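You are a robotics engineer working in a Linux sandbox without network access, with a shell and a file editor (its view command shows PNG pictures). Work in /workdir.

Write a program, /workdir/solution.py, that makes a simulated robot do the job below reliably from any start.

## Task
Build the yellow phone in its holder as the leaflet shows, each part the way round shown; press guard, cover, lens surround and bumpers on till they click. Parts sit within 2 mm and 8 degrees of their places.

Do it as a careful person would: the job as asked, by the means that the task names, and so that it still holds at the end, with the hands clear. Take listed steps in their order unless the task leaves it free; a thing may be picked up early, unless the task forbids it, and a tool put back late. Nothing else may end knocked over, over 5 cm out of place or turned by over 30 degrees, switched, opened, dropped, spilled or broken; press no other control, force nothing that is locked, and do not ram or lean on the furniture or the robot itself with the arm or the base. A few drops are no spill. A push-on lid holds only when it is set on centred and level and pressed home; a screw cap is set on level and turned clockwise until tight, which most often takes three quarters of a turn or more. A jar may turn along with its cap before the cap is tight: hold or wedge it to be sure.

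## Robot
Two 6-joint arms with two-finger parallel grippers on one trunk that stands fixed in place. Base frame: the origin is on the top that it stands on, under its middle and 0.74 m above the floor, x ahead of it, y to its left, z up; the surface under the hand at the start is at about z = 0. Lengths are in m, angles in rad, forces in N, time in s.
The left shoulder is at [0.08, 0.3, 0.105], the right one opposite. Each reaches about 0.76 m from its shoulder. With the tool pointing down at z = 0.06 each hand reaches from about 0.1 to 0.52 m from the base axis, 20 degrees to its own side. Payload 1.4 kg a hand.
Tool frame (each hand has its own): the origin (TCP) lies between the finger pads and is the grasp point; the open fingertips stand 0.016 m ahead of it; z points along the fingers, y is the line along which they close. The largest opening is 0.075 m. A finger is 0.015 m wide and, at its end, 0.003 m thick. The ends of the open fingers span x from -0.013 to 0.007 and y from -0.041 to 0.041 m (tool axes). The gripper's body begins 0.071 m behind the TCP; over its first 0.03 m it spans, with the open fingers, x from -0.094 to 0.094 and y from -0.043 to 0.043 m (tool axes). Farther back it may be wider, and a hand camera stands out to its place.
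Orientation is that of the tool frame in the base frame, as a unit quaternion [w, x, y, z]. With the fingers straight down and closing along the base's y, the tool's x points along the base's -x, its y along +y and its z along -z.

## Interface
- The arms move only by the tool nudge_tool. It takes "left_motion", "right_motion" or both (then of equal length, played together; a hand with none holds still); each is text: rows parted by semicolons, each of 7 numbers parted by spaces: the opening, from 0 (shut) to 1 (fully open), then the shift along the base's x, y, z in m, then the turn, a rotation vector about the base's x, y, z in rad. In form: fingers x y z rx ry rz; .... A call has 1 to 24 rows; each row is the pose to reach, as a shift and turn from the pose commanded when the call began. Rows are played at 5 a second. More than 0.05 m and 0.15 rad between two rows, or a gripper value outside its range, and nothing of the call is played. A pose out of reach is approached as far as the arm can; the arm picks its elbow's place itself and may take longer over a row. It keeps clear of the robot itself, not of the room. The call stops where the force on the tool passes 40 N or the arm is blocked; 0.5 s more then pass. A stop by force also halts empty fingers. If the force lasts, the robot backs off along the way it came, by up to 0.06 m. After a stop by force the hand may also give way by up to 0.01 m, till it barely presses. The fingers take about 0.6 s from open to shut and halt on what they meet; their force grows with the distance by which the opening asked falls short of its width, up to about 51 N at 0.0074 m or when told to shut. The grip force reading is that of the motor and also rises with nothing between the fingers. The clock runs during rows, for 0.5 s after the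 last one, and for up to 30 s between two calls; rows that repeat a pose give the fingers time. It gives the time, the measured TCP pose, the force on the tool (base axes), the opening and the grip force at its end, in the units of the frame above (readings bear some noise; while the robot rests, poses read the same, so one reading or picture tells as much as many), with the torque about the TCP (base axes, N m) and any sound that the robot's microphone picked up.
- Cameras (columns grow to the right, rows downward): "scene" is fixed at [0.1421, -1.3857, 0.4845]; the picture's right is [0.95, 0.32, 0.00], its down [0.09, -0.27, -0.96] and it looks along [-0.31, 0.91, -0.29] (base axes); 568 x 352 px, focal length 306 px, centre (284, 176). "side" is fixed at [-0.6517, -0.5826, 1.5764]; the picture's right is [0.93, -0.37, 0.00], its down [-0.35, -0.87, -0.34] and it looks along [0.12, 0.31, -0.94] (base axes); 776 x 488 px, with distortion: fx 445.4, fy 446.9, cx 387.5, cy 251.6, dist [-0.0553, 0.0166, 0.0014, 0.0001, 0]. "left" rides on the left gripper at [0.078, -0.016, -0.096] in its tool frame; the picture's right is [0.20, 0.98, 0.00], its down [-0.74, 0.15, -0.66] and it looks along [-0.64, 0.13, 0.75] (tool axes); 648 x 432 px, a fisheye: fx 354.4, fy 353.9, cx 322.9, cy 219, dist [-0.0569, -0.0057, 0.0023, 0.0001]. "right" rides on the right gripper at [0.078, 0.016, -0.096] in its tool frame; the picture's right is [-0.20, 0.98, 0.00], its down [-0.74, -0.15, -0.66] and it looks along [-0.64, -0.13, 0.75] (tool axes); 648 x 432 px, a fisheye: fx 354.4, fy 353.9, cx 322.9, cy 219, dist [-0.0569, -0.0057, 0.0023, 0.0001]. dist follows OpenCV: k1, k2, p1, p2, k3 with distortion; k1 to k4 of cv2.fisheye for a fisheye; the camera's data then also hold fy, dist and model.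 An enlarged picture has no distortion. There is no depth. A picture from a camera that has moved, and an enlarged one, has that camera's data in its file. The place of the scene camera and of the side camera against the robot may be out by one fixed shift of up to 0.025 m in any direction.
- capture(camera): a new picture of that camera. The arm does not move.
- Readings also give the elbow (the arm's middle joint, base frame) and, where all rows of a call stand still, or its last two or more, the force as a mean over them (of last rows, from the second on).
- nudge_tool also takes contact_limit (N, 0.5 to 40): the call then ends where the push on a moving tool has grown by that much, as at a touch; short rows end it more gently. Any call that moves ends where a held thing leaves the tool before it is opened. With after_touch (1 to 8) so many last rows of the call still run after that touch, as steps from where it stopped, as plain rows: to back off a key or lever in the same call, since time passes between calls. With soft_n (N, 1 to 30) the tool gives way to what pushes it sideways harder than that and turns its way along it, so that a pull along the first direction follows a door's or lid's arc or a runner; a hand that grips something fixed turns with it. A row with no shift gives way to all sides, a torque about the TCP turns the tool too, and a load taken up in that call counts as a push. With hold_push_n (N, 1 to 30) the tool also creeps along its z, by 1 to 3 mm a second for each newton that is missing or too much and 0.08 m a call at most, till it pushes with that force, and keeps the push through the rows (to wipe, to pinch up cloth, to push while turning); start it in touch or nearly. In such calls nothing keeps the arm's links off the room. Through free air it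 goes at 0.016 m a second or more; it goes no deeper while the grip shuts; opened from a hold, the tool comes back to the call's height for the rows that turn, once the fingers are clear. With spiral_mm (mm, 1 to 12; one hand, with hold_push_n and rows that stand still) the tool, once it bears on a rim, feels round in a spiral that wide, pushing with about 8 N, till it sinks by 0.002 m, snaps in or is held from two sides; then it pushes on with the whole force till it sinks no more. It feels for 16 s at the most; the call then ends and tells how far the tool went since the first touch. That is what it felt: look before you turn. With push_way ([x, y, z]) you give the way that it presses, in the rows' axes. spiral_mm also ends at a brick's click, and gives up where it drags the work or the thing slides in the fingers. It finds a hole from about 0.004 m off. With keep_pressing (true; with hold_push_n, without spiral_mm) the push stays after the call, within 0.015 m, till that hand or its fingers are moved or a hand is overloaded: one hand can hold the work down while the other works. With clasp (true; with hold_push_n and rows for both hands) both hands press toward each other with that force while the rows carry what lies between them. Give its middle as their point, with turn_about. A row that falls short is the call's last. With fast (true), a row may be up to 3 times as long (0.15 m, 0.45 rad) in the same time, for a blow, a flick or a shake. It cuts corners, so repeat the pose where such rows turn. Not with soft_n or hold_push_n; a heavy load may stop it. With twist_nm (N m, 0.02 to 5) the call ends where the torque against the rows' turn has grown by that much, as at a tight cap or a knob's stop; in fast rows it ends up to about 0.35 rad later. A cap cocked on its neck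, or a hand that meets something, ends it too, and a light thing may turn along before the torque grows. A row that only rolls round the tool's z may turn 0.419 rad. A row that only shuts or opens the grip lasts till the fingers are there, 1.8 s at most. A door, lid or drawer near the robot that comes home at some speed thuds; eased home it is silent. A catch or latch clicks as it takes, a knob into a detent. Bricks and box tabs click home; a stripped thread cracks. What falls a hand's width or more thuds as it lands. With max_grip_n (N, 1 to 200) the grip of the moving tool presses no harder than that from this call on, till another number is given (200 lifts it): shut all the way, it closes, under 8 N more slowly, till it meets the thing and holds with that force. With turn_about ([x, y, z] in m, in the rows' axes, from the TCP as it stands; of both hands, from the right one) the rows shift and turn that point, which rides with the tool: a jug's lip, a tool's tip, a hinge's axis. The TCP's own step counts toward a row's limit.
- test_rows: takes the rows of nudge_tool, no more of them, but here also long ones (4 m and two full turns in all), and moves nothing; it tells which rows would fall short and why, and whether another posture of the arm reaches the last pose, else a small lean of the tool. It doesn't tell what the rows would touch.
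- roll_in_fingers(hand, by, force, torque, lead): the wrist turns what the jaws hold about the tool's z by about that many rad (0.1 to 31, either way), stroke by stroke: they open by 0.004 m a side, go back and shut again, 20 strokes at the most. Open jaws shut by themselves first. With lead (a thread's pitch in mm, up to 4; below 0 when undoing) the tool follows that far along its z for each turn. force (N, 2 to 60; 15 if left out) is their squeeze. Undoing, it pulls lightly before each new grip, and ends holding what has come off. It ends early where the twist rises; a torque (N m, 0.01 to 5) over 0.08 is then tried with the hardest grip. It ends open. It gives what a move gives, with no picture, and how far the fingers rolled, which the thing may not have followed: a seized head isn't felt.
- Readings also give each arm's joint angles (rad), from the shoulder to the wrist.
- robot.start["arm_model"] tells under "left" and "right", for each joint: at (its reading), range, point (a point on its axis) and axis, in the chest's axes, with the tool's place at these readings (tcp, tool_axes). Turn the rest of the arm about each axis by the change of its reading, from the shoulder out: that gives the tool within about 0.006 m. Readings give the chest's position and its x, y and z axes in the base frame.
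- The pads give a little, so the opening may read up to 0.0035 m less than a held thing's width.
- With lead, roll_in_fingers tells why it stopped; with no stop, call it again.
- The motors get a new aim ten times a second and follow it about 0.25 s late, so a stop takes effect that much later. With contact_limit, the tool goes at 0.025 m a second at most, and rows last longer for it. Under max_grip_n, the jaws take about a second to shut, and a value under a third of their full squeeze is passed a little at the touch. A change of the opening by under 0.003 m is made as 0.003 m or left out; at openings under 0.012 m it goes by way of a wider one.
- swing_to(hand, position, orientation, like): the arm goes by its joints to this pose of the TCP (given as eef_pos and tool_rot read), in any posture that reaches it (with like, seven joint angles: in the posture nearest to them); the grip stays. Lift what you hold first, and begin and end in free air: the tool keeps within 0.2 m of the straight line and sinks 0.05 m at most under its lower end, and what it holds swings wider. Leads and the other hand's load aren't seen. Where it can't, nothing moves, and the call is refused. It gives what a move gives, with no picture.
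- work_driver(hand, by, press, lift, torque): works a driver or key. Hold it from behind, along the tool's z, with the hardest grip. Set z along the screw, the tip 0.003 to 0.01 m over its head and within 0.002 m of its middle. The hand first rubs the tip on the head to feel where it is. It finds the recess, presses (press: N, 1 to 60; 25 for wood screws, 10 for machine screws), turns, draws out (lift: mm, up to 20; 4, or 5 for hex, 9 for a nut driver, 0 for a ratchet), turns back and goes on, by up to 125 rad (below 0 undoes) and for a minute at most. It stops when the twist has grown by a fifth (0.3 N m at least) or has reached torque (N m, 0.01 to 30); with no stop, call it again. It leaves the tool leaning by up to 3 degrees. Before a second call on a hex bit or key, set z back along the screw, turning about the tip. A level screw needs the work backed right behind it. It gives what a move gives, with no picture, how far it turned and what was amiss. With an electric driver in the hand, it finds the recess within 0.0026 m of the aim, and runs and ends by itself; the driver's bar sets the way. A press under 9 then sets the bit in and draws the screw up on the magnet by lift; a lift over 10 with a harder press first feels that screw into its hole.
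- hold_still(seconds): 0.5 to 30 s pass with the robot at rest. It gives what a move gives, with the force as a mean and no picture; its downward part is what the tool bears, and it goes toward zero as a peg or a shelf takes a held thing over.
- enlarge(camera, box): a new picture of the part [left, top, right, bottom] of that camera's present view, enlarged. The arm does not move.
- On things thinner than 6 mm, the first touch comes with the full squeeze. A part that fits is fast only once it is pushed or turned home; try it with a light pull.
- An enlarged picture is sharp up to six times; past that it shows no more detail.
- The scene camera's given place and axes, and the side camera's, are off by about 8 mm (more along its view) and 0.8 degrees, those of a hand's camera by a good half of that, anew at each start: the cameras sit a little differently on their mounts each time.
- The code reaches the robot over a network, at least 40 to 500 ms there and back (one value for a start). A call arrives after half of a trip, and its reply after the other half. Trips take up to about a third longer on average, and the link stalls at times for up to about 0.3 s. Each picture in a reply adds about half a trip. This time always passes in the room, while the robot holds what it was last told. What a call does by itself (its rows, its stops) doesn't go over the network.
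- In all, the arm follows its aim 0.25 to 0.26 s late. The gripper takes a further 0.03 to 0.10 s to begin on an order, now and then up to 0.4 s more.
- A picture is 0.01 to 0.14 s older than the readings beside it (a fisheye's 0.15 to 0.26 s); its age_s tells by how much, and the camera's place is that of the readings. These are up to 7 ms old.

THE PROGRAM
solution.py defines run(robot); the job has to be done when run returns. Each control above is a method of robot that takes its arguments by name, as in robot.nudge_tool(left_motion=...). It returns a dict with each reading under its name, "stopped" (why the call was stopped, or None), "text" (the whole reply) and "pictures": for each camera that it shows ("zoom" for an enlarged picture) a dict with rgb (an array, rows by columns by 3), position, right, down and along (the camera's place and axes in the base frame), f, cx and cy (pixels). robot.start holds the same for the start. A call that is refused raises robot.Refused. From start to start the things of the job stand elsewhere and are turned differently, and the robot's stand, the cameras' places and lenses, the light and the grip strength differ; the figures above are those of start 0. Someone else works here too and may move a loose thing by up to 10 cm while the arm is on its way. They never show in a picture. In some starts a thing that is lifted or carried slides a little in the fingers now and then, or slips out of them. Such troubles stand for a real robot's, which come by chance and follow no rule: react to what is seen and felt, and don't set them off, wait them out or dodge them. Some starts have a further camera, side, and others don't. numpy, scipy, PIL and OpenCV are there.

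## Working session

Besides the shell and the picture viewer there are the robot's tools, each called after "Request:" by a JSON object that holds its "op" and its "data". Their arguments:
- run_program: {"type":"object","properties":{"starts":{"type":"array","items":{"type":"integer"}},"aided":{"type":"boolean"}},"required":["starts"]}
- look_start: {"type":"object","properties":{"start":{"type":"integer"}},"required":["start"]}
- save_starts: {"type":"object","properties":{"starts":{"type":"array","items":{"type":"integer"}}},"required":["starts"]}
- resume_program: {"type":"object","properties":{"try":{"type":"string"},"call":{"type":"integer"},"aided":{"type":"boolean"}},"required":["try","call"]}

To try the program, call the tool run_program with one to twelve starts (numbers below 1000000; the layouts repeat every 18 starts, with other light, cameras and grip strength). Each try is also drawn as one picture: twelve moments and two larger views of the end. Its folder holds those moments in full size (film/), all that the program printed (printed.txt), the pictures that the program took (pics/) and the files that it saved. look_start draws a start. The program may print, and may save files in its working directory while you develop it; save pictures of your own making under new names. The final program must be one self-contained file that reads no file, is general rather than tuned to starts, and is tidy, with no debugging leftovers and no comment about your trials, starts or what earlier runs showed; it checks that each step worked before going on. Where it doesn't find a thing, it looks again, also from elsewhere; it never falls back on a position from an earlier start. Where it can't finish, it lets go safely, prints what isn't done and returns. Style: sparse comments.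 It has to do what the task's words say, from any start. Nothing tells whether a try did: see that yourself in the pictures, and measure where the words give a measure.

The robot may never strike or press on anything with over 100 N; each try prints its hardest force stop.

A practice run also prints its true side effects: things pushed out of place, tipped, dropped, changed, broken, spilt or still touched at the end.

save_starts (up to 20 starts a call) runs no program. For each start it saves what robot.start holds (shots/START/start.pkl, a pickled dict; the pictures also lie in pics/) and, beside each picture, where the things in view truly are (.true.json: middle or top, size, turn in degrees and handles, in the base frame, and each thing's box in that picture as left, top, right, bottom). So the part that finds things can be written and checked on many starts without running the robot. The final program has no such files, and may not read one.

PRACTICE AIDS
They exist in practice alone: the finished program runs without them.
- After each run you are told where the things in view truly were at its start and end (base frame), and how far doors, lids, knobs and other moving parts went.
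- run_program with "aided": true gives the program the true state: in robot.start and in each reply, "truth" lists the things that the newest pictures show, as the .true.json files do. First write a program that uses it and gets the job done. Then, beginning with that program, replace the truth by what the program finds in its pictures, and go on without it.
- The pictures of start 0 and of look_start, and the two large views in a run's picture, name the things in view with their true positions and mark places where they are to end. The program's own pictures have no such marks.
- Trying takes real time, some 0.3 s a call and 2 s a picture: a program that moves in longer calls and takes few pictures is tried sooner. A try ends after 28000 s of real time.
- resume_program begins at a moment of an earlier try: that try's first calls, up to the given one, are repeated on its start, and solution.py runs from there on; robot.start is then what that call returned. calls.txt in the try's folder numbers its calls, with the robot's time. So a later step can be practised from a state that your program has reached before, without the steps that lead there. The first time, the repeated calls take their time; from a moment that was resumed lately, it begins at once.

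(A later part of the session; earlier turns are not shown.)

```bash
cd /workdir && cat src/d_rig.py src/e_arm.py
```

```text
MAT_TOP, FLOOR, PARTITION, LEDGE, RIM = 9.0, 13.3, 17.2, 21.7, 23.5
MAT = Block((320, 500), (0, MAT_TOP), None, at=(10, 0), corner=10)
OUTER = Block((66, 140), (MAT_TOP, RIM), None, corner=8.1)
INNER = Block((60.06, 134.72), (LEDGE, RIM), None, corner=5.67)
BAY = Block((56.4, 130.4), (PARTITION, LEDGE), None)
HOLDER = [Block((94, 76), (MAT_TOP, 20), None), Block((46, 168), (MAT_TOP, 20), None)]
WALLS = [box(*sorted((x * s, 33 * s)), -66, 66, 0, z) for s in (1, -1) for x, z in ((28.2, LEDGE), (30, RIM))] + [
    box(-29, 29, *sorted((y * s, 70 * s)), 0, z) for s in (1, -1) for y, z in ((65.2, LEDGE), (67.4, RIM))]
STAND, LEAFLET_FOOT, LEAFLET_LEAN = 16.0, 6.5, 0.72
# A finger's sections: height above its end, front, back and thickness.
FINGER = np.array([(0, 5.6, -5.6, 2.8), (0.85, 5.6, -5.6, 2.82), (21.85, 5.6, -24, 6.75), (76, 26, -42, 30)])
# The hand's profile farther up, from the fingers' backs round to the camera: x, height, reach beside the opening.
PROFILE = np.array([(-33, 32, 11), (-42, 41, 14), (-52, 48, 17), (-62, 54, 20), (-72, 58, 21), (-82, 61, 23),
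                    (-96, 65, 25), (-96, 120, 25), (-50, 70, 27), (8, 36, 13), (9, 55, 20), (12, 78, 30),
                    (45, 108, 20), (78, 97, 20), (100, 108, 20)])


def rim_edges(eye, covered):
    """Points of the yellow rim's outline, with their normals."""
    P, N, _ = OUTER.outline(1.5)
    far = ((eye - P) * N).sum(1) < 0
    Q, M, _ = INNER.outline(1.5)
    wall_shows = (((eye - Q) * M).sum(1) < 0) & (not covered)
    return np.vstack([np.c_[P + Z * RIM, N][far], np.c_[Q + Z * np.where(wall_shows, LEDGE, RIM)[:, None], -M]])


def mat_edges(eye):
    P, N, _ = MAT.outline(5.0)
    near = ((eye - P) * N).sum(1) > 0
    return np.c_[P + Z * (MAT_TOP - 0.8 * near)[:, None], N][abs(N).max(1) > 0.999]


def grid_lines():
    """Points of the lines printed on the mat, with their normals."""
    rows = []
    for across, along, i in ((X, Y, 0), (Y, X, 1)):
        spans = MAT.half - 20
        for line in np.arange(-spans[i], spans[i] + 1, 20):
            for t in np.arange(-spans[1 - i] + 2.5, spans[1 - i], 5):
                rows.append([*(across * line + along * t + (*MAT.at, MAT_TOP)), *across])
    rows = np.array(rows)
    return rows[~Block((100, 170), (0, 0), None).covers(rows)]


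GRID = grid_lines()


def rig_contrast(kind):
    """How clearly a picture shows the rim (kind 0), the mat's edge (1) or a grid line (2)."""
    def contrast(inner, middle, outer):
        step = inner - outer
        sides = np.minimum(inner[..., 1], outer[..., 1])
        on_mat = middle[..., 2] > 1.3 * middle[..., 0]
        line = 900 * (sides - middle[..., 1]) / (sides + 20) * on_mat * (norm(step) < 15)
        return np.choose(kind[:, None], [yellowness(inner) - yellowness(outer), step[..., 2] - step[..., 0], line])
    return contrast


def finger_section(up):
    return [np.interp(up, FINGER[:, 0], column) for column in FINGER.T[1:]]


def finger_edges(opening):
    """The fingers' outline as their own camera sees it, in the tool's axes."""
    rows = []
    for s in (1, -1):
        def corner(rear, outer, up):
            up += FINGER[1, 0]
            front, back, thick = finger_section(up)
            return np.array([back if rear else front - 0.015 * up, s * (opening / 2 + outer * thick), -up])
        for a, b, out, n in ((corner(0, 1, 1.5), corner(0, 1, 17), s * Y, 16),
                             (corner(1, 0, 2), corner(1, 0, 18), -s * Y, 16),
                             (corner(1, 0, 0) + X, corner(0, 0, 0) - X, -s * Y, 10),
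                             (corner(0, 0.45, 0), corner(0, 0.8, 0), Z, 5)):
            rows += [np.r_[p, unit(b - a), out] for p in np.linspace(a, b, n)]
    return np.hsplit(np.array(rows), 3)


def finger_hulls(opening, margin):
    """The corners of the fingers' lower and upper halves, in the tool's axes."""
    corners = [[(x, opening / 2 + y, margin - up) for x in (front + margin, back - margin) for y in (-margin, thick + margin)]
               for up, front, back, thick in FINGER[1:]]
    return [np.array(corners[i] + corners[i + 1]) * (1, side, 1) for i in (0, 1) for side in (1, -1)]


def finger_solids(opening, margin=0.0):
    return [solid(points) for points in finger_hulls(opening, margin)] + [box(-20, 30, -70, 70, -140, -72)]


def hand_points(width, opening, margin):
    """Points round the room that the hand takes while it opens from one width to another."""
    rows = []
    for up in (0, 1, 2, 3.5, 5.5, 8, 12, 17, 24):
        front, back, thick = finger_section(up)
        xs = np.linspace(back - margin, front + margin, 8 if up < 1 else 5)
        ys = np.linspace(width / 2 + 0.3, opening / 2 + thick + margin, 4 if up < 1 else 3)
        rows += [(x, side * y, -up) for x in xs for y in ys for side in (1, -1)
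                 if up < 1 or x in xs[[0, -1]] or y == ys[-1]]
    return np.array(rows + [(x, y * (opening / 2 + side + margin), margin - up)
                            for x, up, side in PROFILE for y in np.linspace(-1, 1, 7)])


TIP = pose(16.85 * Z)
OPEN, CRUISE = 75.0, 42.0


def reading_pose(reply, side):
    w, x, y, z = reply[side + '_tool_rot']
    return pose(np.array(reply[side + '_eef_pos']) * 1000, Rotation.from_quat([x, y, z, w]).as_matrix()) @ TIP


def body_distance(points):
    """The distance to the arms' feet and shoulders and to the post between them, in the base frame."""
    low, high = np.array([[(62, 228, 0), (94, 275, 0), (0, 0, 0), (-7, 0, 0)],
                          [(62, 372, 44), (94, 325, 150), (0, 0, 42), (-7, 0, 400)]])
    points = np.where(Y, abs(points), points)[..., None, :]
    return (norm(points - np.clip(points, low, high)) - (39, 20, 50, 18)).min(-1)


class Chain:
    """The joints of one arm, as read. Works on stacks of postures too."""

    def __init__(self, start, side):
        m = {k: np.array(v) for k, v in start['arm_model'][side].items()}
        self.used = norm(m['axis']) > 0.5
        self.zero, self.limits = m['at'][self.used], m['range'][self.used]
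        chest = np.array(start['chest position']) * 1000
        self.points, self.axes = m['point'][self.used] * 1000 + chest, unit(m['axis'][self.used])
        self.tool = pose(m['tcp'] * 1000 + chest, Rotation.from_matrix(m['tool_axes'].T).as_matrix()) @ TIP

    def forward(self, q):
        """The tool's pose and its Jacobian."""
        T = pose(np.zeros(q.shape[:-1] + (3,)))
        axes, points = [], []
        for i, (axis, point) in enumerate(zip(self.axes, self.points)):
            axes.append(T[..., :3, :3] @ axis)
            points.append(T[..., :3, :3] @ point + T[..., :3, 3])
            R = turn(axis * (q[..., i:i + 1] - self.zero[i]))
            T = T @ pose(point - R @ point, R)
        T = T @ self.tool
        columns = [np.concatenate([np.cross(a, T[..., :3, 3] - p), a], -1) for a, p in zip(axes, points)]
        return T, np.stack(columns, -1)

    def inverse(self, T, q=None):
        """Joint angles for T, and whether they reach it."""
        if q is None:
            q = np.zeros(T.shape[:-2] + (6,)) + self.zero
            wrist = (T @ (inv(self.tool) @ np.r_[self.points[5], 1]))[..., :3] - self.points[0]
            bearing = np.arctan2(wrist[..., 1], wrist[..., 0])
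            roll = np.arctan2(-T[..., 0, 1], T[..., 1, 1]) - bearing
            q[..., 0] = bearing * self.axes[0, 2]
            q[..., 5] = ((roll + np.pi) % (2 * np.pi) - np.pi) * np.sign(self.axes[5, 2])
        for _ in range(16):
            now, J = self.forward(q)
            scale = np.array([1, 1, 1, 200, 200, 200])
            miss, J = gap(T, now) * scale, J * scale[:, None]
            if abs(miss).max() < 0.005:
                break
            Jt = np.swapaxes(J, -1, -2)
            step = np.linalg.solve(Jt @ J + 4 * np.eye(6), Jt @ miss[..., None])[..., 0]
            q = q + step * np.minimum(1, 0.4 / (abs(step).max(-1, keepdims=True) + 1e-9))
        return q, abs(miss).max(-1) < 0.1

    def margin(self, q):
        """The angle left to a joint's limit or to the stretched elbow."""
        return np.minimum(np.minimum(q - self.limits[:, 0], self.limits[:, 1] - q).min(-1), (q[..., 2] - 0.5) / 2)

    def room(self, q, opening):
        """Roughly, the room left between the hand and the robot's own body."""
        T, y = self.forward(q)[0], opening / 2
        balls = np.array([(-4, y, -20, 13), (0, y + 11, -68, 15), (96, 30, -100, 0), (-57, y - 7, -82, 38), (-5, 20, -98, 25)])
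        balls = np.vstack([balls, balls * (1, -1, 1, 1)])
        return (body_distance(balls[:, :3] @ np.swapaxes(T[..., :3, :3], -1, -2) + T[..., None, :3, 3]) - balls[:, 3]).min(-1)


class Arm:
    """One arm with its camera. Poses are true ones, in the work axes."""

    # Joint offsets, sag of the three pitch joints, the camera's turn on its mount, the base's shift.
    DOUBT = np.r_[8 * DEG, [3 * DEG] * 5, [4 * DEG / 1000] * 3, [0.4 * DEG] * 3, 40, 40, 2]

    def __init__(self, robot, side, relief):
        self.robot, self.side, self.relief = robot, side, relief
        self.out = 1 if side == 'left' else -1
        self.chain = Chain(robot.start, side)
        self.lens = {k: v for k, v in robot.start['pictures'][side].items() if k != 'rgb'}
        self.lens_pose = inv(reading_pose(robot.start, side)) @ self.picture_pose(self.lens)
        self.base = pose()
        self.errors = np.zeros(len(self.DOUBT))
        self.sightings, self.barred = [], []
        self.balance = [np.array([0.455, 1, 1.43])]
        self.local = np.zeros(6)
        self.grip, self.load = OPEN, None
        self.parked = self.clicked = self.height_known = False
        self.note(robot.start)
        self.aim = self.read

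    @staticmethod
    def picture_pose(p):
        return pose(p['position'] * 1000, Rotation.from_matrix(np.c_[p['right'], p['down'], p['along']]).as_matrix())

    def note(self, reply):
        self.reply = reply
        joints = np.array(reply[self.side + '_joint angles'])[self.chain.used]
        self.read = reading_pose(reply, self.side)
        # The joints give the orientation more finely than the rounded quaternion.
        self.read[:3, :3] = self.chain.forward(joints)[0][:3, :3]
        self.q = self.chain.inverse(self.read, joints)[0]
        self.opening = reply[self.side + '_opening'] * 1000
        self.force = np.array(reply[self.side + '_ft_force'])
        self.clicked |= any('heard' in line and ('snap' in line or 'click' in line) for line in reply['text'].split('\n'))

    def bend(self, q, errors):
        bend = np.zeros(q.shape) + errors[:6]
        bend[..., 1:4] += errors[6:9] * self.chain.forward(q)[1][..., 2, 1:4]
        return bend

    def true_pose(self, q, errors):
        return self.base @ pose(errors[12:]) @ self.chain.forward(q + self.bend(q, errors))[0]

    def mount(self, errors):
        return pose(R=turn(errors[9:12])) @ self.lens_pose

    @property
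    def tool(self):
        return shifted(self.true_pose(self.q, self.errors), self.local[:3], self.local[3:])

    @property
    def camera(self):
        return self.tool @ self.mount(self.errors)

    @property
    def shoulder(self):
        return apply(self.base, (self.chain.points[0] + self.errors[12:]) * (1, 1, 0))

    def joints_for(self, T):
        """The readings at which the tool truly is at T, and their margin to the limits."""
        T = inv(self.base @ pose(self.errors[12:])) @ shifted(T, -self.local[:3], -self.local[3:])
        true, reached = self.chain.inverse(T)
        q = true - self.bend(true - self.bend(true, self.errors), self.errors)
        return q, np.where(reached, self.chain.margin(q), -9)

    def ease(self, T, opening):
        """The margin at poses, to the robot's body too; there is none near a pose that the robot would not take."""
        q, margin = self.joints_for(T)
        margin = np.minimum(margin, (self.chain.room(q, opening) + 6) / 400)
        for bar in self.barred:
            margin[(norm(T[:, :2, 3] - bar[:2, 3]) < 25) & ((T * bar)[:, :3, :3].sum((1, 2)) > 2.85)] = -9
        return margin

    def bar(self, T):
        self.barred.append(T)
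        raise Trouble(f'the {self.side} hand did not get to {T[:3, 3].round()}')

    def calibrate(self):
        """Fits the arm's errors to the camera poses that were seen."""
        q, seen, weights = (np.array(column) for column in zip(*self.sightings))

        def misses(errors):
            tools = self.true_pose(q, errors)
            miss = weights @ gap(seen @ inv(self.mount(errors)), tools)[..., None]
            return np.r_[miss.ravel(), errors / self.DOUBT]

        self.errors = least_squares(misses, self.errors, x_scale=self.DOUBT, loss='soft_l1', f_scale=2.5).x

    def rows(self, path, grip):
        steps = gap(np.array(path) @ inv(TIP), self.aim @ inv(TIP)) / [1000, 1000, 1000, 1, 1, 1]
        return {self.side + '_motion': ';'.join(' '.join(f'{v:.5f}' for v in (grip / OPEN, *step)) for step in steps)}

    def allows(self, poses, grip):
        """Asks the robot whether the hand can go through these poses."""
        q, margins = self.joints_for(poses)
        return margins.min() > 0 and 'short' not in self.robot.test_rows(**self.rows(self.chain.forward(q)[0], grip))['text']

    def play(self, path, grip=None, **options):
        """Plays read poses as rows, and keeps track of what is commanded."""
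        self.grip = self.grip if grip is None else grip
        self.note(self.robot.nudge_tool(**self.rows(path, self.grip), **options))
        whole = not (self.reply['stopped'] or 'out of reach' in self.reply['text'])
        self.aim, self.parked = path[-1] if whole else self.read, False
        if self.load and self.opening < max(self.load.width / 2, self.load.width - 7):
            self.load.part.T, part, self.load = self.tool @ self.load.hold, self.load.part, None
            raise Slipped(part)
        return whole

    def reading_for(self, T):
        q, margin = self.joints_for(T)
        if margin < -0.1:
            raise Trouble(f'the {self.side} hand cannot reach {T[..., :3, 3].round()}')
        return self.chain.forward(q)[0]

    def line(self, T, grip=None, pace=30.0, rest=0, **options):
        """A short straight move."""
        step = gap(self.reading_for(T), self.aim)
        n = int(np.clip(np.ceil(max(norm(step[:3]) / pace, norm(step[3:]) / 0.12)), 1, 24 - rest))
        path = [shifted(self.aim, *(step * k / n).reshape(2, 3)) for k in range(1, n + 1)]
        return self.play(path + path[-1:] * rest, grip, **options)

    def travel(self, T, grip=None, rest=1):
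        """A move by the joints that sinks no lower than its ends and goes round what is in the way."""
        self.local = np.zeros(6)
        outline = np.vstack([hand_points(0, self.opening, 2)] + ([self.load.outline] if self.load else []))
        goal, share = self.reading_for(T), np.linspace(0, 1, 200)

        def bulge(need):
            return np.clip((need - 200 * abs(share - share[:, None])).max(1), 0, 400 * np.minimum(share, 1 - share))[:, None]

        for attempt in range(4):
            q0, q1 = self.chain.inverse(self.aim, self.q)[0], self.chain.inverse(goal)[0]
            q = q0 + (q1 - q0) * share[:, None]
            true = self.true_pose(q, self.errors)
            rise = (true[0, 2, 3] + (true[-1, 2, 3] - true[0, 2, 3]) * share - true[:, 2, 3])[:, None] * Z
            aside = bulge(20 + 10 * attempt - self.chain.room(q, max(self.opening, grip or 0))) * X
            climb = bulge(self.relief.lift(shifted(true, rise + aside), outline, COVER_TOP + 5) + 4) * Z
            path = shifted(self.chain.forward(q)[0], rise + aside + climb)
            steps = gap(path[1:] @ inv(TIP), path[:-1] @ inv(TIP))
            length = np.r_[0, np.cumsum(np.maximum(norm(steps[:, :3]) / (30 if self.load else 42), norm(steps[:, 3:]) / 0.12))]
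            n = max(int(np.ceil(length[-1])), 1)
            rows = list(path[np.searchsorted(length, length[-1] * np.arange(1, n) / n)]) + [goal] * (1 + rest)
            if self.play(rows[:24], grip) and len(rows) <= 24 or attempt and norm(gap(goal, self.read) * (1, 1, 1, 99, 99, 99)) < 12:
                return
        self.bar(T)

    def rise(self, height, grip=None, pace=12.0):
        """Draws the hand up, keeping the fingers in their own planes."""
        way = Z - self.tool[:3, 1] * self.tool[2, 1]
        poses = shifted(self.tool, np.linspace(1, 0.1, 10)[:, None] * height * way / way[2])
        self.line(poses[np.argmax(self.joints_for(poses)[1] > -0.02)], grip, pace)

    def circle(self, T, radii, rise=0.7):
        """Goes round T at the given radii."""
        step = gap(self.reading_for(T), self.aim)
        if norm(step[:3]) > 20 or norm(step[3:]) > 0.08:
            self.line(T, pace=8)
        angles = np.arange(len(radii)) * np.pi / 2
        ways = np.c_[np.cos(angles), np.sin(angles), rise * np.cos(angles + 1)] * np.array(radii)[:, None]
        return self.play(list(shifted(self.reading_for(T), ways)))

    def settle(self, T, within=0.45, rise=0.7, radius=4.0):
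        """Comes to rest at T; dying circles free the joints from their friction.

        A lasting miss is taken for sag and made up for, unless that does not help, as when the hand is caught.
        """
        sag = np.zeros((2, 3))
        for k in range(4):
            self.circle(T, np.linspace(radius, 0, 16), rise)
            miss = gap(self.aim, self.read).reshape(2, 3)
            if norm(miss[0]) < within:
                return True
            if miss[0, 2] < -2.8 or k and norm(miss[0]) > 1.6 and norm(sag[0]) > 1:
                self.aim = shifted(self.aim, *sag)
                return False
            step = miss / (1 + 2.25 / (miss[0] @ miss[0]))
            self.aim, sag = shifted(self.aim, *-step), sag + step
        return True

    def fingers(self, grip, **options):
        return self.play([self.aim] * 2, grip, **options)

    def look(self, point=None, radius=40.0):
        """A picture of the whole view, or an enlarged one of so many mm round a point."""
        if point is None:
            return View(self.robot.capture(camera=self.side)['pictures'][self.side], self.camera)
        whole = View(self.lens, self.camera)
        size = np.array(self.robot.start['pictures'][self.side]['rgb'].shape[1::-1])
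        half = np.clip(radius * whole.f[0] / norm(point - whole.eye), 54, 200)
        middle = np.clip(whole.project(np.asarray(point, float)), half, size - half)
        area = [int(v) for v in (*(middle - half), *(middle + half))]
        return View(self.robot.enlarge(camera=self.side, box=area)['pictures']['zoom'], self.camera)

    def hand_solids(self, tool=None, margin=0.5):
        return placed(finger_solids(self.opening, margin), self.tool if tool is None else tool)

    def hand_hulls(self, tool):
        return [apply(tool, points) for points in finger_hulls(self.opening, 0.3)]

    def find_fingers(self):
        """Sets the camera's place on the hand from a picture of the open fingers."""
        view = self.look(self.tool[:3, 3], 64)
        view.T = self.lens_pose
        points, tangents, outward = finger_edges(OPEN)

        def contrast(inner, _, outer):
            return (outer - inner).mean(-1) * (inner.max(-1) < 150)

        def edges(T):
            return apply(T, points), tangents @ T[:3, :3].T, outward @ T[:3, :3].T, np.ones(len(points)), contrast

        shifts = np.mgrid[-15:16:1.5, -15:16:1.5, -27:28:3].reshape(3, -1).T @ view.T[:3, :3].T
        image = view.smooth(0.5 * view.pixels_per_mm(0 * Z))
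        inner, outer = (sample(image, view.project(points + side * outward + shifts[:, None])) for side in (-1.2, 1.2))
        scores = np.clip(contrast(inner, None, outer), -20, 25).mean(1)
        doubt = doubt_in(view.T, (5, 5, 9), [0.45] * 3)
        best = max((Fit(view, edges, pose(shift), doubt, (3, 2, 1, 0.6, 0.4), pose()) for shift in shifts[np.argsort(-scores)[:6]]),
                   key=lambda fit: fit.support)
        trace('fingers %.2f' % best.support, best.T[:3, 3] @ view.T[:3, :3])  #DBG
        if best.support > 0.7:
            self.lens_pose = inv(best.T) @ self.lens_pose
        return best.support > 0.7

    def fit_rig(self, view, doubt, reaches, trust=(1, 0.2, 0), covered=False, others=()):
        """The tool's pose that puts the rim, the mat's edge and its grid where the view shows them."""
        tool, hand = view.T @ inv(self.mount(self.errors)), finger_solids(self.opening, 0.7)

        def edges(A):
            T = A @ inv(tool)
            eye = apply(inv(T), view.eye)
            sets = rim_edges(eye, covered), mat_edges(eye), GRID
            rows = np.vstack([np.c_[s, np.full(len(s), k)] for k, s in enumerate(sets) if trust[k]])
            points = apply(T, rows[:, :3])
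            rows = rows[view.inside(view.project(points)) & (unit(points - view.eye) @ view.T[:3, 2] > 0.65)]
            rows = rows[~hidden(rows[:, :3], eye, placed(hand, inv(T) @ tool) + list(others))]
            normals, kind = rows[:, 3:6] @ T[:3, :3].T, rows[:, 6].astype(int)
            return (apply(T, rows[:, :3]), np.cross(T[:3, 2], normals), normals, np.array(trust)[kind],
                    rig_contrast(kind))

        fit = Fit(view, edges, tool, doubt, reaches, grain=0.2 if trust[2] else 0)
        fit.T = tool @ inv(fit.T) @ tool
        return fit

    def note_sighting(self, fit):
        """Adds a pose that was seen to the calibration."""
        play = np.diag([0.6, 0.6, 0.4, 0.12 * DEG, 0.12 * DEG, 0.12 * DEG]) ** 2
        seen = inv(fit.information + np.diag([1e-4] * 3 + [1] * 3))
        self.sightings.append((self.q, fit.T @ self.mount(self.errors), np.linalg.cholesky(inv(play + seen)).T))
        self.calibrate()
```

```bash
cd /workdir && cat src/f_locate.py src/g_parts.py src/h_bench.py
```

```text
def find_phone(arm):
    """Candidates for the phone's pose in the present axes, from the yellow ring in a wide view."""
    view = arm.look()
    mm = 2.0
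    colours, points, seen = view.from_above(arm.tool[:3, 3] * (1, 1, 0) + Z * RIM, (700, 700), mm)
    yellow = np.clip(yellowness(colours) / 60 - 0.5, 0, 1) * seen
    yellow = cv2.GaussianBlur(yellow.astype(np.float32), (0, 0), 1.2)
    grid = np.stack(np.mgrid[-45:46, -45:46, :1], -1).reshape(-1, 3) * mm
    found = []
    for yaw in np.arange(-90, 90, 6) * DEG:
        depth = clearance(grid @ turn(Z * yaw), [OUTER.planes()[:-2]]).reshape(91, 91)
        ring, beside = abs(depth + 2) < 4, (depth < -10) | (abs(depth - 12) < 4)
        match = cv2.filter2D(yellow, -1, ring / ring.sum() - beside / beside.sum(), borderType=cv2.BORDER_CONSTANT)
        cell = np.unravel_index(match.argmax(), match.shape)
        found.append((match.max(), pose(points[cell] * (1, 1, 0), turn(Z * yaw))))
    return view, [T for _, T in sorted(found, key=lambda f: -f[0])[:4]]


def facing(arm, point, height, rolls, leans=(0, 0.2, -0.25, 0.4, -0.5, 0.6, 0.8)):
    """Tool poses that point at the point from that far, with the least lean for each roll; then lesser ones."""
    way = point - arm.shoulder
    bearing = turn(Z * np.arctan2(way[1], way[0]))
    distances = sorted({height, 70, 100, 150}, key=lambda distance: abs(distance - height))
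    for distance, beyond, roll in product(distances, (0, 25), rolls):
        R = bearing @ turn(-Y * np.array(leans)[:, None]) @ turn(Z * roll) @ DOWN
        poses = pose(point + beyond * bearing[:, 0] - R[:, :, 2] * distance, R)
        clear = arm.relief.lift(poses, hand_points(0, OPEN, 0), COVER_TOP) < -8
        yield from poses[(arm.ease(poses, OPEN) > 0.06) & clear][:1]


def tiles(arm):
    """Points for views that together show an arm's side of the bench, and the table round its shoulder."""
    grid = [np.array([x, y * arm.out, MAT_TOP]) for y in (0, 140, 280) for x in (155, 25, -105, -235)]
    ring = [arm.shoulder + turn(Z * bearing * arm.out) @ arm.base[:3, 0] * 150 + MAT_TOP * Z for bearing in (0.8, -0.1, -1)]
    return [point for point in grid if arm.ahead(point - 70 * X) and norm(point - arm.shoulder) > 190] + ring + [
        apply(arm.base, (150, 60 * arm.out, MAT_TOP))]


def park(arm):
    if not arm.parked:
        if arm.tool[2, 3] < 70:
            arm.rise(80 - arm.tool[2, 3], pace=25)
        arm.travel(arm.base @ pose((270, 440 * arm.out, 135), turn(Z * 0.6 * arm.out) @ turn(-0.2 * Y) @ DOWN), OPEN, rest=0)
        arm.parked = True


def settle_in(arm):
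    """Finds the phone, and learns where the arm, its camera and its fingers truly are."""
    reaches = (12, 8, 5, 3, 1.5, 1, 0.7)
    fingers_found = False
    for x, y, yaw in ((270, 110, -0.65), (300, 250, -0.2), (200, 20, -1.0), (380, 150, -0.4)) * 2:
        arm.travel(pose((x, y * arm.out, 130), turn(Z * yaw * arm.out) @ DOWN), OPEN)
        fingers_found = fingers_found or arm.find_fingers()
        view, candidates = find_phone(arm)
        fits = []
        for T in candidates:
            arm.base = inv(T)
            view.T = arm.camera
            fits.append((arm.fit_rig(view, [15] * 3 + [4 * DEG] * 3, reaches), arm.base))
        fit, arm.base = max(fits, key=lambda f: f[0].count)
        if fingers_found and fit.support > 0.7 and fit.count > 150:
            break
        arm.base = pose()
    else:
        raise Trouble(f'the {arm.side} hand did not find the phone')
    whole = fit.T @ inv(arm.read)
    spin = turn(Z * np.arctan2(whole[1, 0], whole[0, 0]))
    arm.base = pose((fit.T[:3, 3] - spin @ arm.read[:3, 3]) * (1, 1, 0), spin)
    arm.note_sighting(fit)
    for y, height, roll, lean in ((30, 50, 0, 0.45), (40, 50, 1.2, 0), (40, 45, 0, 0), (20, 55, -1.2, 0)):
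        T = next(facing(arm, np.array([0, y * arm.out, RIM]), height, [roll], lean + np.array([0, 0.2, 0.4])), None)
        if T is not None:
            arm.travel(T)
            fit = arm.fit_rig(arm.look(), [6] * 3 + [1.5 * DEG] * 3, reaches)
            if fit.support > 0.7:
                arm.note_sighting(fit)


DARK, SLATE, SILVER, TABLE, PALE, WHITE, RED, ORANGE, AMBER, GOLD, GREEN, NAVY = range(1, 13)
COVER_TOP = LEDGE + 3
STUDS = [(23.6 * i, 60 * j) for j in (1, -1) for i in (1, -1)]


class Kind:
    """A kind of part. Its own axes are those it has in the phone, from the middle of its underside.

    The mouth is the height over its place at which it meets what takes it. One that clicks is
    pressed with up to so many newtons.
    """

    def __init__(self, name, places, symmetry, blocks, mouth=PARTITION - FLOOR, push=0, walls=None):
        self.name, self.symmetry, self.mouth, self.push, self.clicks = name, symmetry, mouth, push, push > 0
        self.places = [pose(p) for p in places]
        self.body = blocks[0]
        self.size = np.r_[2 * self.body.half, max(b.z[1] for b in blocks)]
        self.radius = norm(self.body.half)
        self.middle = Z * self.size[2] / 2
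        self.chunky = self.size[2] > 0.3 * self.size[:2].min()
        self.step = np.clip(self.radius / 16, 0.6, 1.5)
        self.shape = Shape(blocks, self.step, np.clip(self.radius / 7, 1.1, 2.6), walls)
        self.sparse = Shape(blocks, 9, self.radius / 4.5, walls).faces
        self.colours = sorted({b.colour for b in blocks if b.colour})
        self.hull = np.vstack([b.hull() for b in blocks])

    def alike(self, T):
        """The poses in which the part looks as it does at T."""
        n = self.symmetry or 12
        return T @ pose(R=turn(Z * np.arange(n)[:, None] * 2 * np.pi / n))

    def twins(self, T):
        """Other poses in which the part has much the same outline as at T."""
        axes = (X, Y, Z) if self.symmetry == 1 else (X,)
        pivots = [self.middle] + [self.body.z[1] / 2 * Z] * (not self.chunky)
        return [T @ pose(pivot, turn(np.pi * axis)) @ pose(-pivot) for pivot in pivots for axis in axes]


def disc(diameter, z, colour, **more):
    return Block((diameter, diameter), z, colour, corner=diameter / 2, **more)


LOGIC = Kind('logic board', [(0, 34.43, FLOOR)], 1, [
    Block((54.6, 25), (0, 1.2), GREEN, corner=1),
    Block((22, 23), (1.2, 3), SILVER, at=(15.2, 0)), Block((6, 22.8), (1.2, 3), DARK, at=(-22, 0)),
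    Block((12.6, 12.6), (1.2, 3), DARK, at=(-4.8, 5)), Block((8, 8), (1.2, 3), DARK, at=(-8, -7.5))])
BLUE = Kind('blue camera', [(-8.75, 56.95, FLOOR)], 4, [
    Block((12, 12), (0, 6.05), NAVY, bevel=0.3), disc(8.4, (6.05, 7.8), DARK, bevel=0.2)])
LARGE = Kind('large camera', [(7.27, 56.95, FLOOR)], 4, [
    Block((15, 15), (0, 5.8), SILVER, bevel=0.3), disc(11.1, (5.8, 7.5), DARK, bevel=0.2)])
EARPIECE = Kind('earpiece', [(-22.21, 56.95, FLOOR)], 2, [
    Block((10, 15), (0, 5.55), RED, bevel=0.3), Block((5.1, 10.1), (5.55, 5.55), DARK, corner=2.55)])
SELFIE = Kind('selfie camera', [(22.27, 56.95, FLOOR)], 4, [
    Block((10, 10), (0, 5.65), AMBER, bevel=0.3), Block((7.5, 7.5), (5.65, 6.1), GOLD)])
PORT = Kind('port board', [(0, -53.59, FLOOR)], 1, [
    Block((16, 21), (0, 1.05), GREEN, corner=1), Block((12, 4), (1.05, 3), DARK, at=(0, 6.5)),
    Block((8.7, 7.2), (1.05, 4.05), SILVER, at=(0, -6.2), corner=1.2, bevel=0.8)])
SPEAKER = Kind('loudspeaker', [(18.88, -53.59, FLOOR)], 2, [
    Block((16.4, 21), (0, 7.1), DARK, bevel=0.4), Block((10.1, 14.1), (7.1, 7.1), PALE, corner=2)])
MOTOR = Kind('vibration motor', [(-19.01, -53.59, FLOOR)], 2, [
    Block((9, 16), (0, 5.35), SILVER, bevel=0.4), Block((8.8, 5.1), (5.35, 5.35), WHITE)])
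GUARD = Kind('guard', [(0, 34.43, PARTITION)], 2, [Block((55, 28.1), (0, 3.5), WHITE, corner=1.6)] + [
    Block((2.35, 16), (3.5, 3.5), None, at=(x, 0), corner=1.17) for x in (-15, -5, 5, 15)], 1.5, 26)
BATTERY = Kind('battery', [(0, -10.55, FLOOR)], 1, [
    Block((54.6, 60), (0, 7.6), DARK, bevel=0.3), Block((54, 6.7), (7.6, 7.6), ORANGE, at=(0, 26.35))])
COVER = Kind('cover', [(0, 0, LEDGE)], 1, [
    Block((59.4, 133.9), (0, 3), SLATE, corner=5.3), Block((28, 13), (3, 5), DARK, at=(0, 56.95), corner=3)] + [
    disc(4.9, (3, 5), SILVER, at=at, bevel=0.4) for at in STUDS] + [
    Block((38, 2), (3, 3), None, at=(0, y)) for y in (-40, -32)], RIM - LEDGE, 32)
SURROUND = Kind('lens surround', [(0, 56.95, COVER_TOP)], 2, [
    Block((33.9, 18.8), (0, 3.45), SILVER, corner=5.3),
    Block((28.9, 13.8), (0, 3.45), None, corner=3.3, hollow=True)], 2, 28, [
    box(-13, 13, 6.9, 9.4, 0, 3.45), box(-13, 13, -9.4, -6.9, 0, 3.45),
    box(14.45, 16.95, -5.5, 5.5, 0, 3.45), box(-16.95, -14.45, -5.5, 5.5, 0, 3.45)])
BUMPER = Kind('bumper', [(*at, COVER_TOP) for at in STUDS], 0, [
    disc(10.45, (0, 4.95), ORANGE), disc(8.2, (4.95, 6), ORANGE, bevel=0.3)], 2, 20)
# In the leaflet's order.
KINDS = [LOGIC, BLUE, LARGE, EARPIECE, SELFIE, PORT, SPEAKER, MOTOR, GUARD, BATTERY, COVER, SURROUND, BUMPER]


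class Part:
    def __init__(self, kind, T):
        self.kind, self.T, self.seated = kind, T, False
        self.worth = self.share = self.support = 0.0
        self.covariance = None

    @property
    def middle(self):
        return apply(self.T, self.kind.middle)

    @property
    def solids(self):
        return placed(self.kind.shape.solids, self.T)

    @property
    def sure(self):
        return self.seated or self.support > 0.5 and self.worth > 20 * self.kind.radius

    @property
    def flat(self):
        return abs(self.T[2, :3]).max() > 0.9997 or (self.kind is BUMPER and abs(self.T[2, 2]) < 0.025)

    @property
    def bottom(self):
        return apply(self.T, self.kind.hull)[:, 2].min()


class Relief:
    """The height of everything that is in the hands' way, on a fine grid."""

    CORNER, CELL = np.array([-400, -520]), 0.5

    def __init__(self, z=None):
        self.z = np.zeros((1800, 2080), np.float32) if z is None else z.copy()

    def paint(self, points, height, cut=False):
        cells = (points[:, :2] - self.CORNER) / self.CELL - 0.5
        low = np.clip(cells.min(0).astype(int) - 1, 0, None)
        area = self.z[low[0]:int(cells[:, 0].max()) + 2, low[1]:int(cells[:, 1].max()) + 2]
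        if area.size:
            mask = np.zeros(area.shape, np.uint8)
            cv2.fillConvexPoly(mask, cv2.convexHull((16 * (cells - low)[:, ::-1]).astype(np.int32)), 1, shift=4)
            area[mask > 0] = height if cut else np.maximum(area[mask > 0], height)

    def add(self, part):
        for block in part.kind.shape.blocks:
            if block.z[1] > block.z[0] and not block.hollow:
                points = apply(part.T, block.hull())
                self.paint(points, points[:, 2].max())

    def at(self, points):
        cells = ((points[..., :2] - self.CORNER) / self.CELL).astype(int)
        return self.z[np.clip(cells[..., 0], 0, len(self.z) - 1), np.clip(cells[..., 1], 0, self.z.shape[1] - 1)]

    def lift(self, poses, points, floor=0.0):
        """How far the points, carried by each pose, have to rise to be clear."""
        points = points @ np.swapaxes(poses[..., :3, :3], -1, -2) + poses[..., None, :3, 3]
        return (np.maximum(self.at(points), floor) - points[..., 2]).max(-1)


class Bench:
    """What is known of the work place."""

    def __init__(self):
        self.parts, self.stands, self.leaflet, self.robot = [], [], None, None
        self.fixed = Relief()
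        self.fixed.paint(MAT.hull(), MAT_TOP)
        for block in HOLDER + [OUTER]:
            self.fixed.paint(block.hull(), block.z[1])
        self.fixed.paint(INNER.hull(), LEDGE, cut=True)
        self.fixed.paint(BAY.hull(), PARTITION, cut=True)
        for kind in (LOGIC, BATTERY):
            self.fixed.paint(apply(kind.places[0], kind.hull * 0.95), FLOOR, cut=True)

    def add_robot(self, left, right):
        """Notes the robot's base frame, from the places of its shoulders."""
        across = unit(left - right)
        self.robot = pose((left + right) / 2, np.c_[np.cross(across, Z), across, Z]) @ pose(-60 * X)

    def open_to_view(self, points):
        """Which points lie on the part of the table that is in front of the robot."""
        local = apply(inv(self.robot), points)
        return (local[..., 0] > 55) & (body_distance(local) > -8) & (abs(points[..., 1]) < 420)

    def add_leaflet(self, foot):
        """The leaflet leans back from its foot, away from the robot."""
        self.leaflet = apply(foot, [(LEAFLET_LEAN * max(z - LEAFLET_FOOT, 0), y, z)
                                    for z in np.linspace(0, 265, 40) for y in (-214, 214)])
        for depth in np.arange(0, 190, 1.0):
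            self.fixed.paint(apply(foot, [(x, y, 0) for x in (depth - 0.5, 200) for y in (-216, 216)]),
                             LEAFLET_FOOT + 1.04 * depth / LEAFLET_LEAN + 1)

    def lacks(self, kind):
        return sum(part.kind is kind for part in self.parts) < len(kind.places)

    def add(self, part):
        self.parts.append(part)
        raised = not part.kind.chunky and part.T[2, 2] > 0.999 and abs(part.T[2, 3] - STAND) < 1
        if raised and self.fixed.at(part.middle) <= MAT_TOP and not any(
                norm(bar.mean(0) - part.middle) < 0.7 * part.kind.radius for bar in self.stands):
            self.add_stand(part)

    def add_stand(self, part):
        """A flat part that lies raised has two bars under it, which stay."""
        size = part.kind.size[:2]
        long = size == size.max()
        for end in (0.29, -0.29):
            bar = Block(np.where(long, 5, size + (8 if part.kind is SURROUND else -5)), (MAT_TOP - STAND, 0), None,
                        at=long * size * end)
            self.stands.append(apply(part.T, bar.hull()))
            self.fixed.paint(self.stands[-1], STAND)

    def relief(self, *without):
        relief = Relief(self.fixed.z)
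        for part in self.parts:
            if part not in without:
                relief.add(part)
        return relief

    def solids(self, near, reach, *without):
        """What may hide things round a point."""
        solids = [s for part in self.parts if part not in without
                  and norm(part.middle[:2] - near[:2]) < reach + part.kind.radius for s in part.solids]
        if OUTER.covers(near[None])[0] and near[2] < COVER_TOP:
            solids += WALLS
        return solids + [MAT.planes()] * int(near[2] < MAT_TOP - 1)

    def scenery(self, without):
        """Known things as corner points, their colours, and whether they hide all that came before."""
        greys = [DARK, SLATE, SILVER, PALE, WHITE]
        if self.leaflet is not None:
            yield self.leaflet[4:], ALL_COLOURS, False
            yield self.leaflet[:6], greys, False
        for points in self.stands + [block.hull() for block in HOLDER]:
            yield points, greys[2:], False
        yield OUTER.hull(), greys + [ORANGE, AMBER, GOLD], False
        yield BAY.hull()[:4], greys, True
        for kind in (LOGIC, BATTERY):
            yield apply(kind.places[0], kind.body.hull()[:4] * 0.8), greys[2:], True
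        for part in sorted(self.parts, key=lambda part: part.middle[2]):
            if part not in without:
                yield apply(part.T, part.kind.hull), part.kind.colours + [SILVER] * (part.kind is BATTERY), False
                if part.kind is COVER and part.T[2, 2] > 0:
                    yield apply(part.T, COVER.body.hull() * (0.96, 0.98, 1)), [SLATE, DARK], True
                    for stud in COVER.shape.blocks[2:6]:
                        yield apply(part.T, stud.hull()), [SILVER, PALE], False
```

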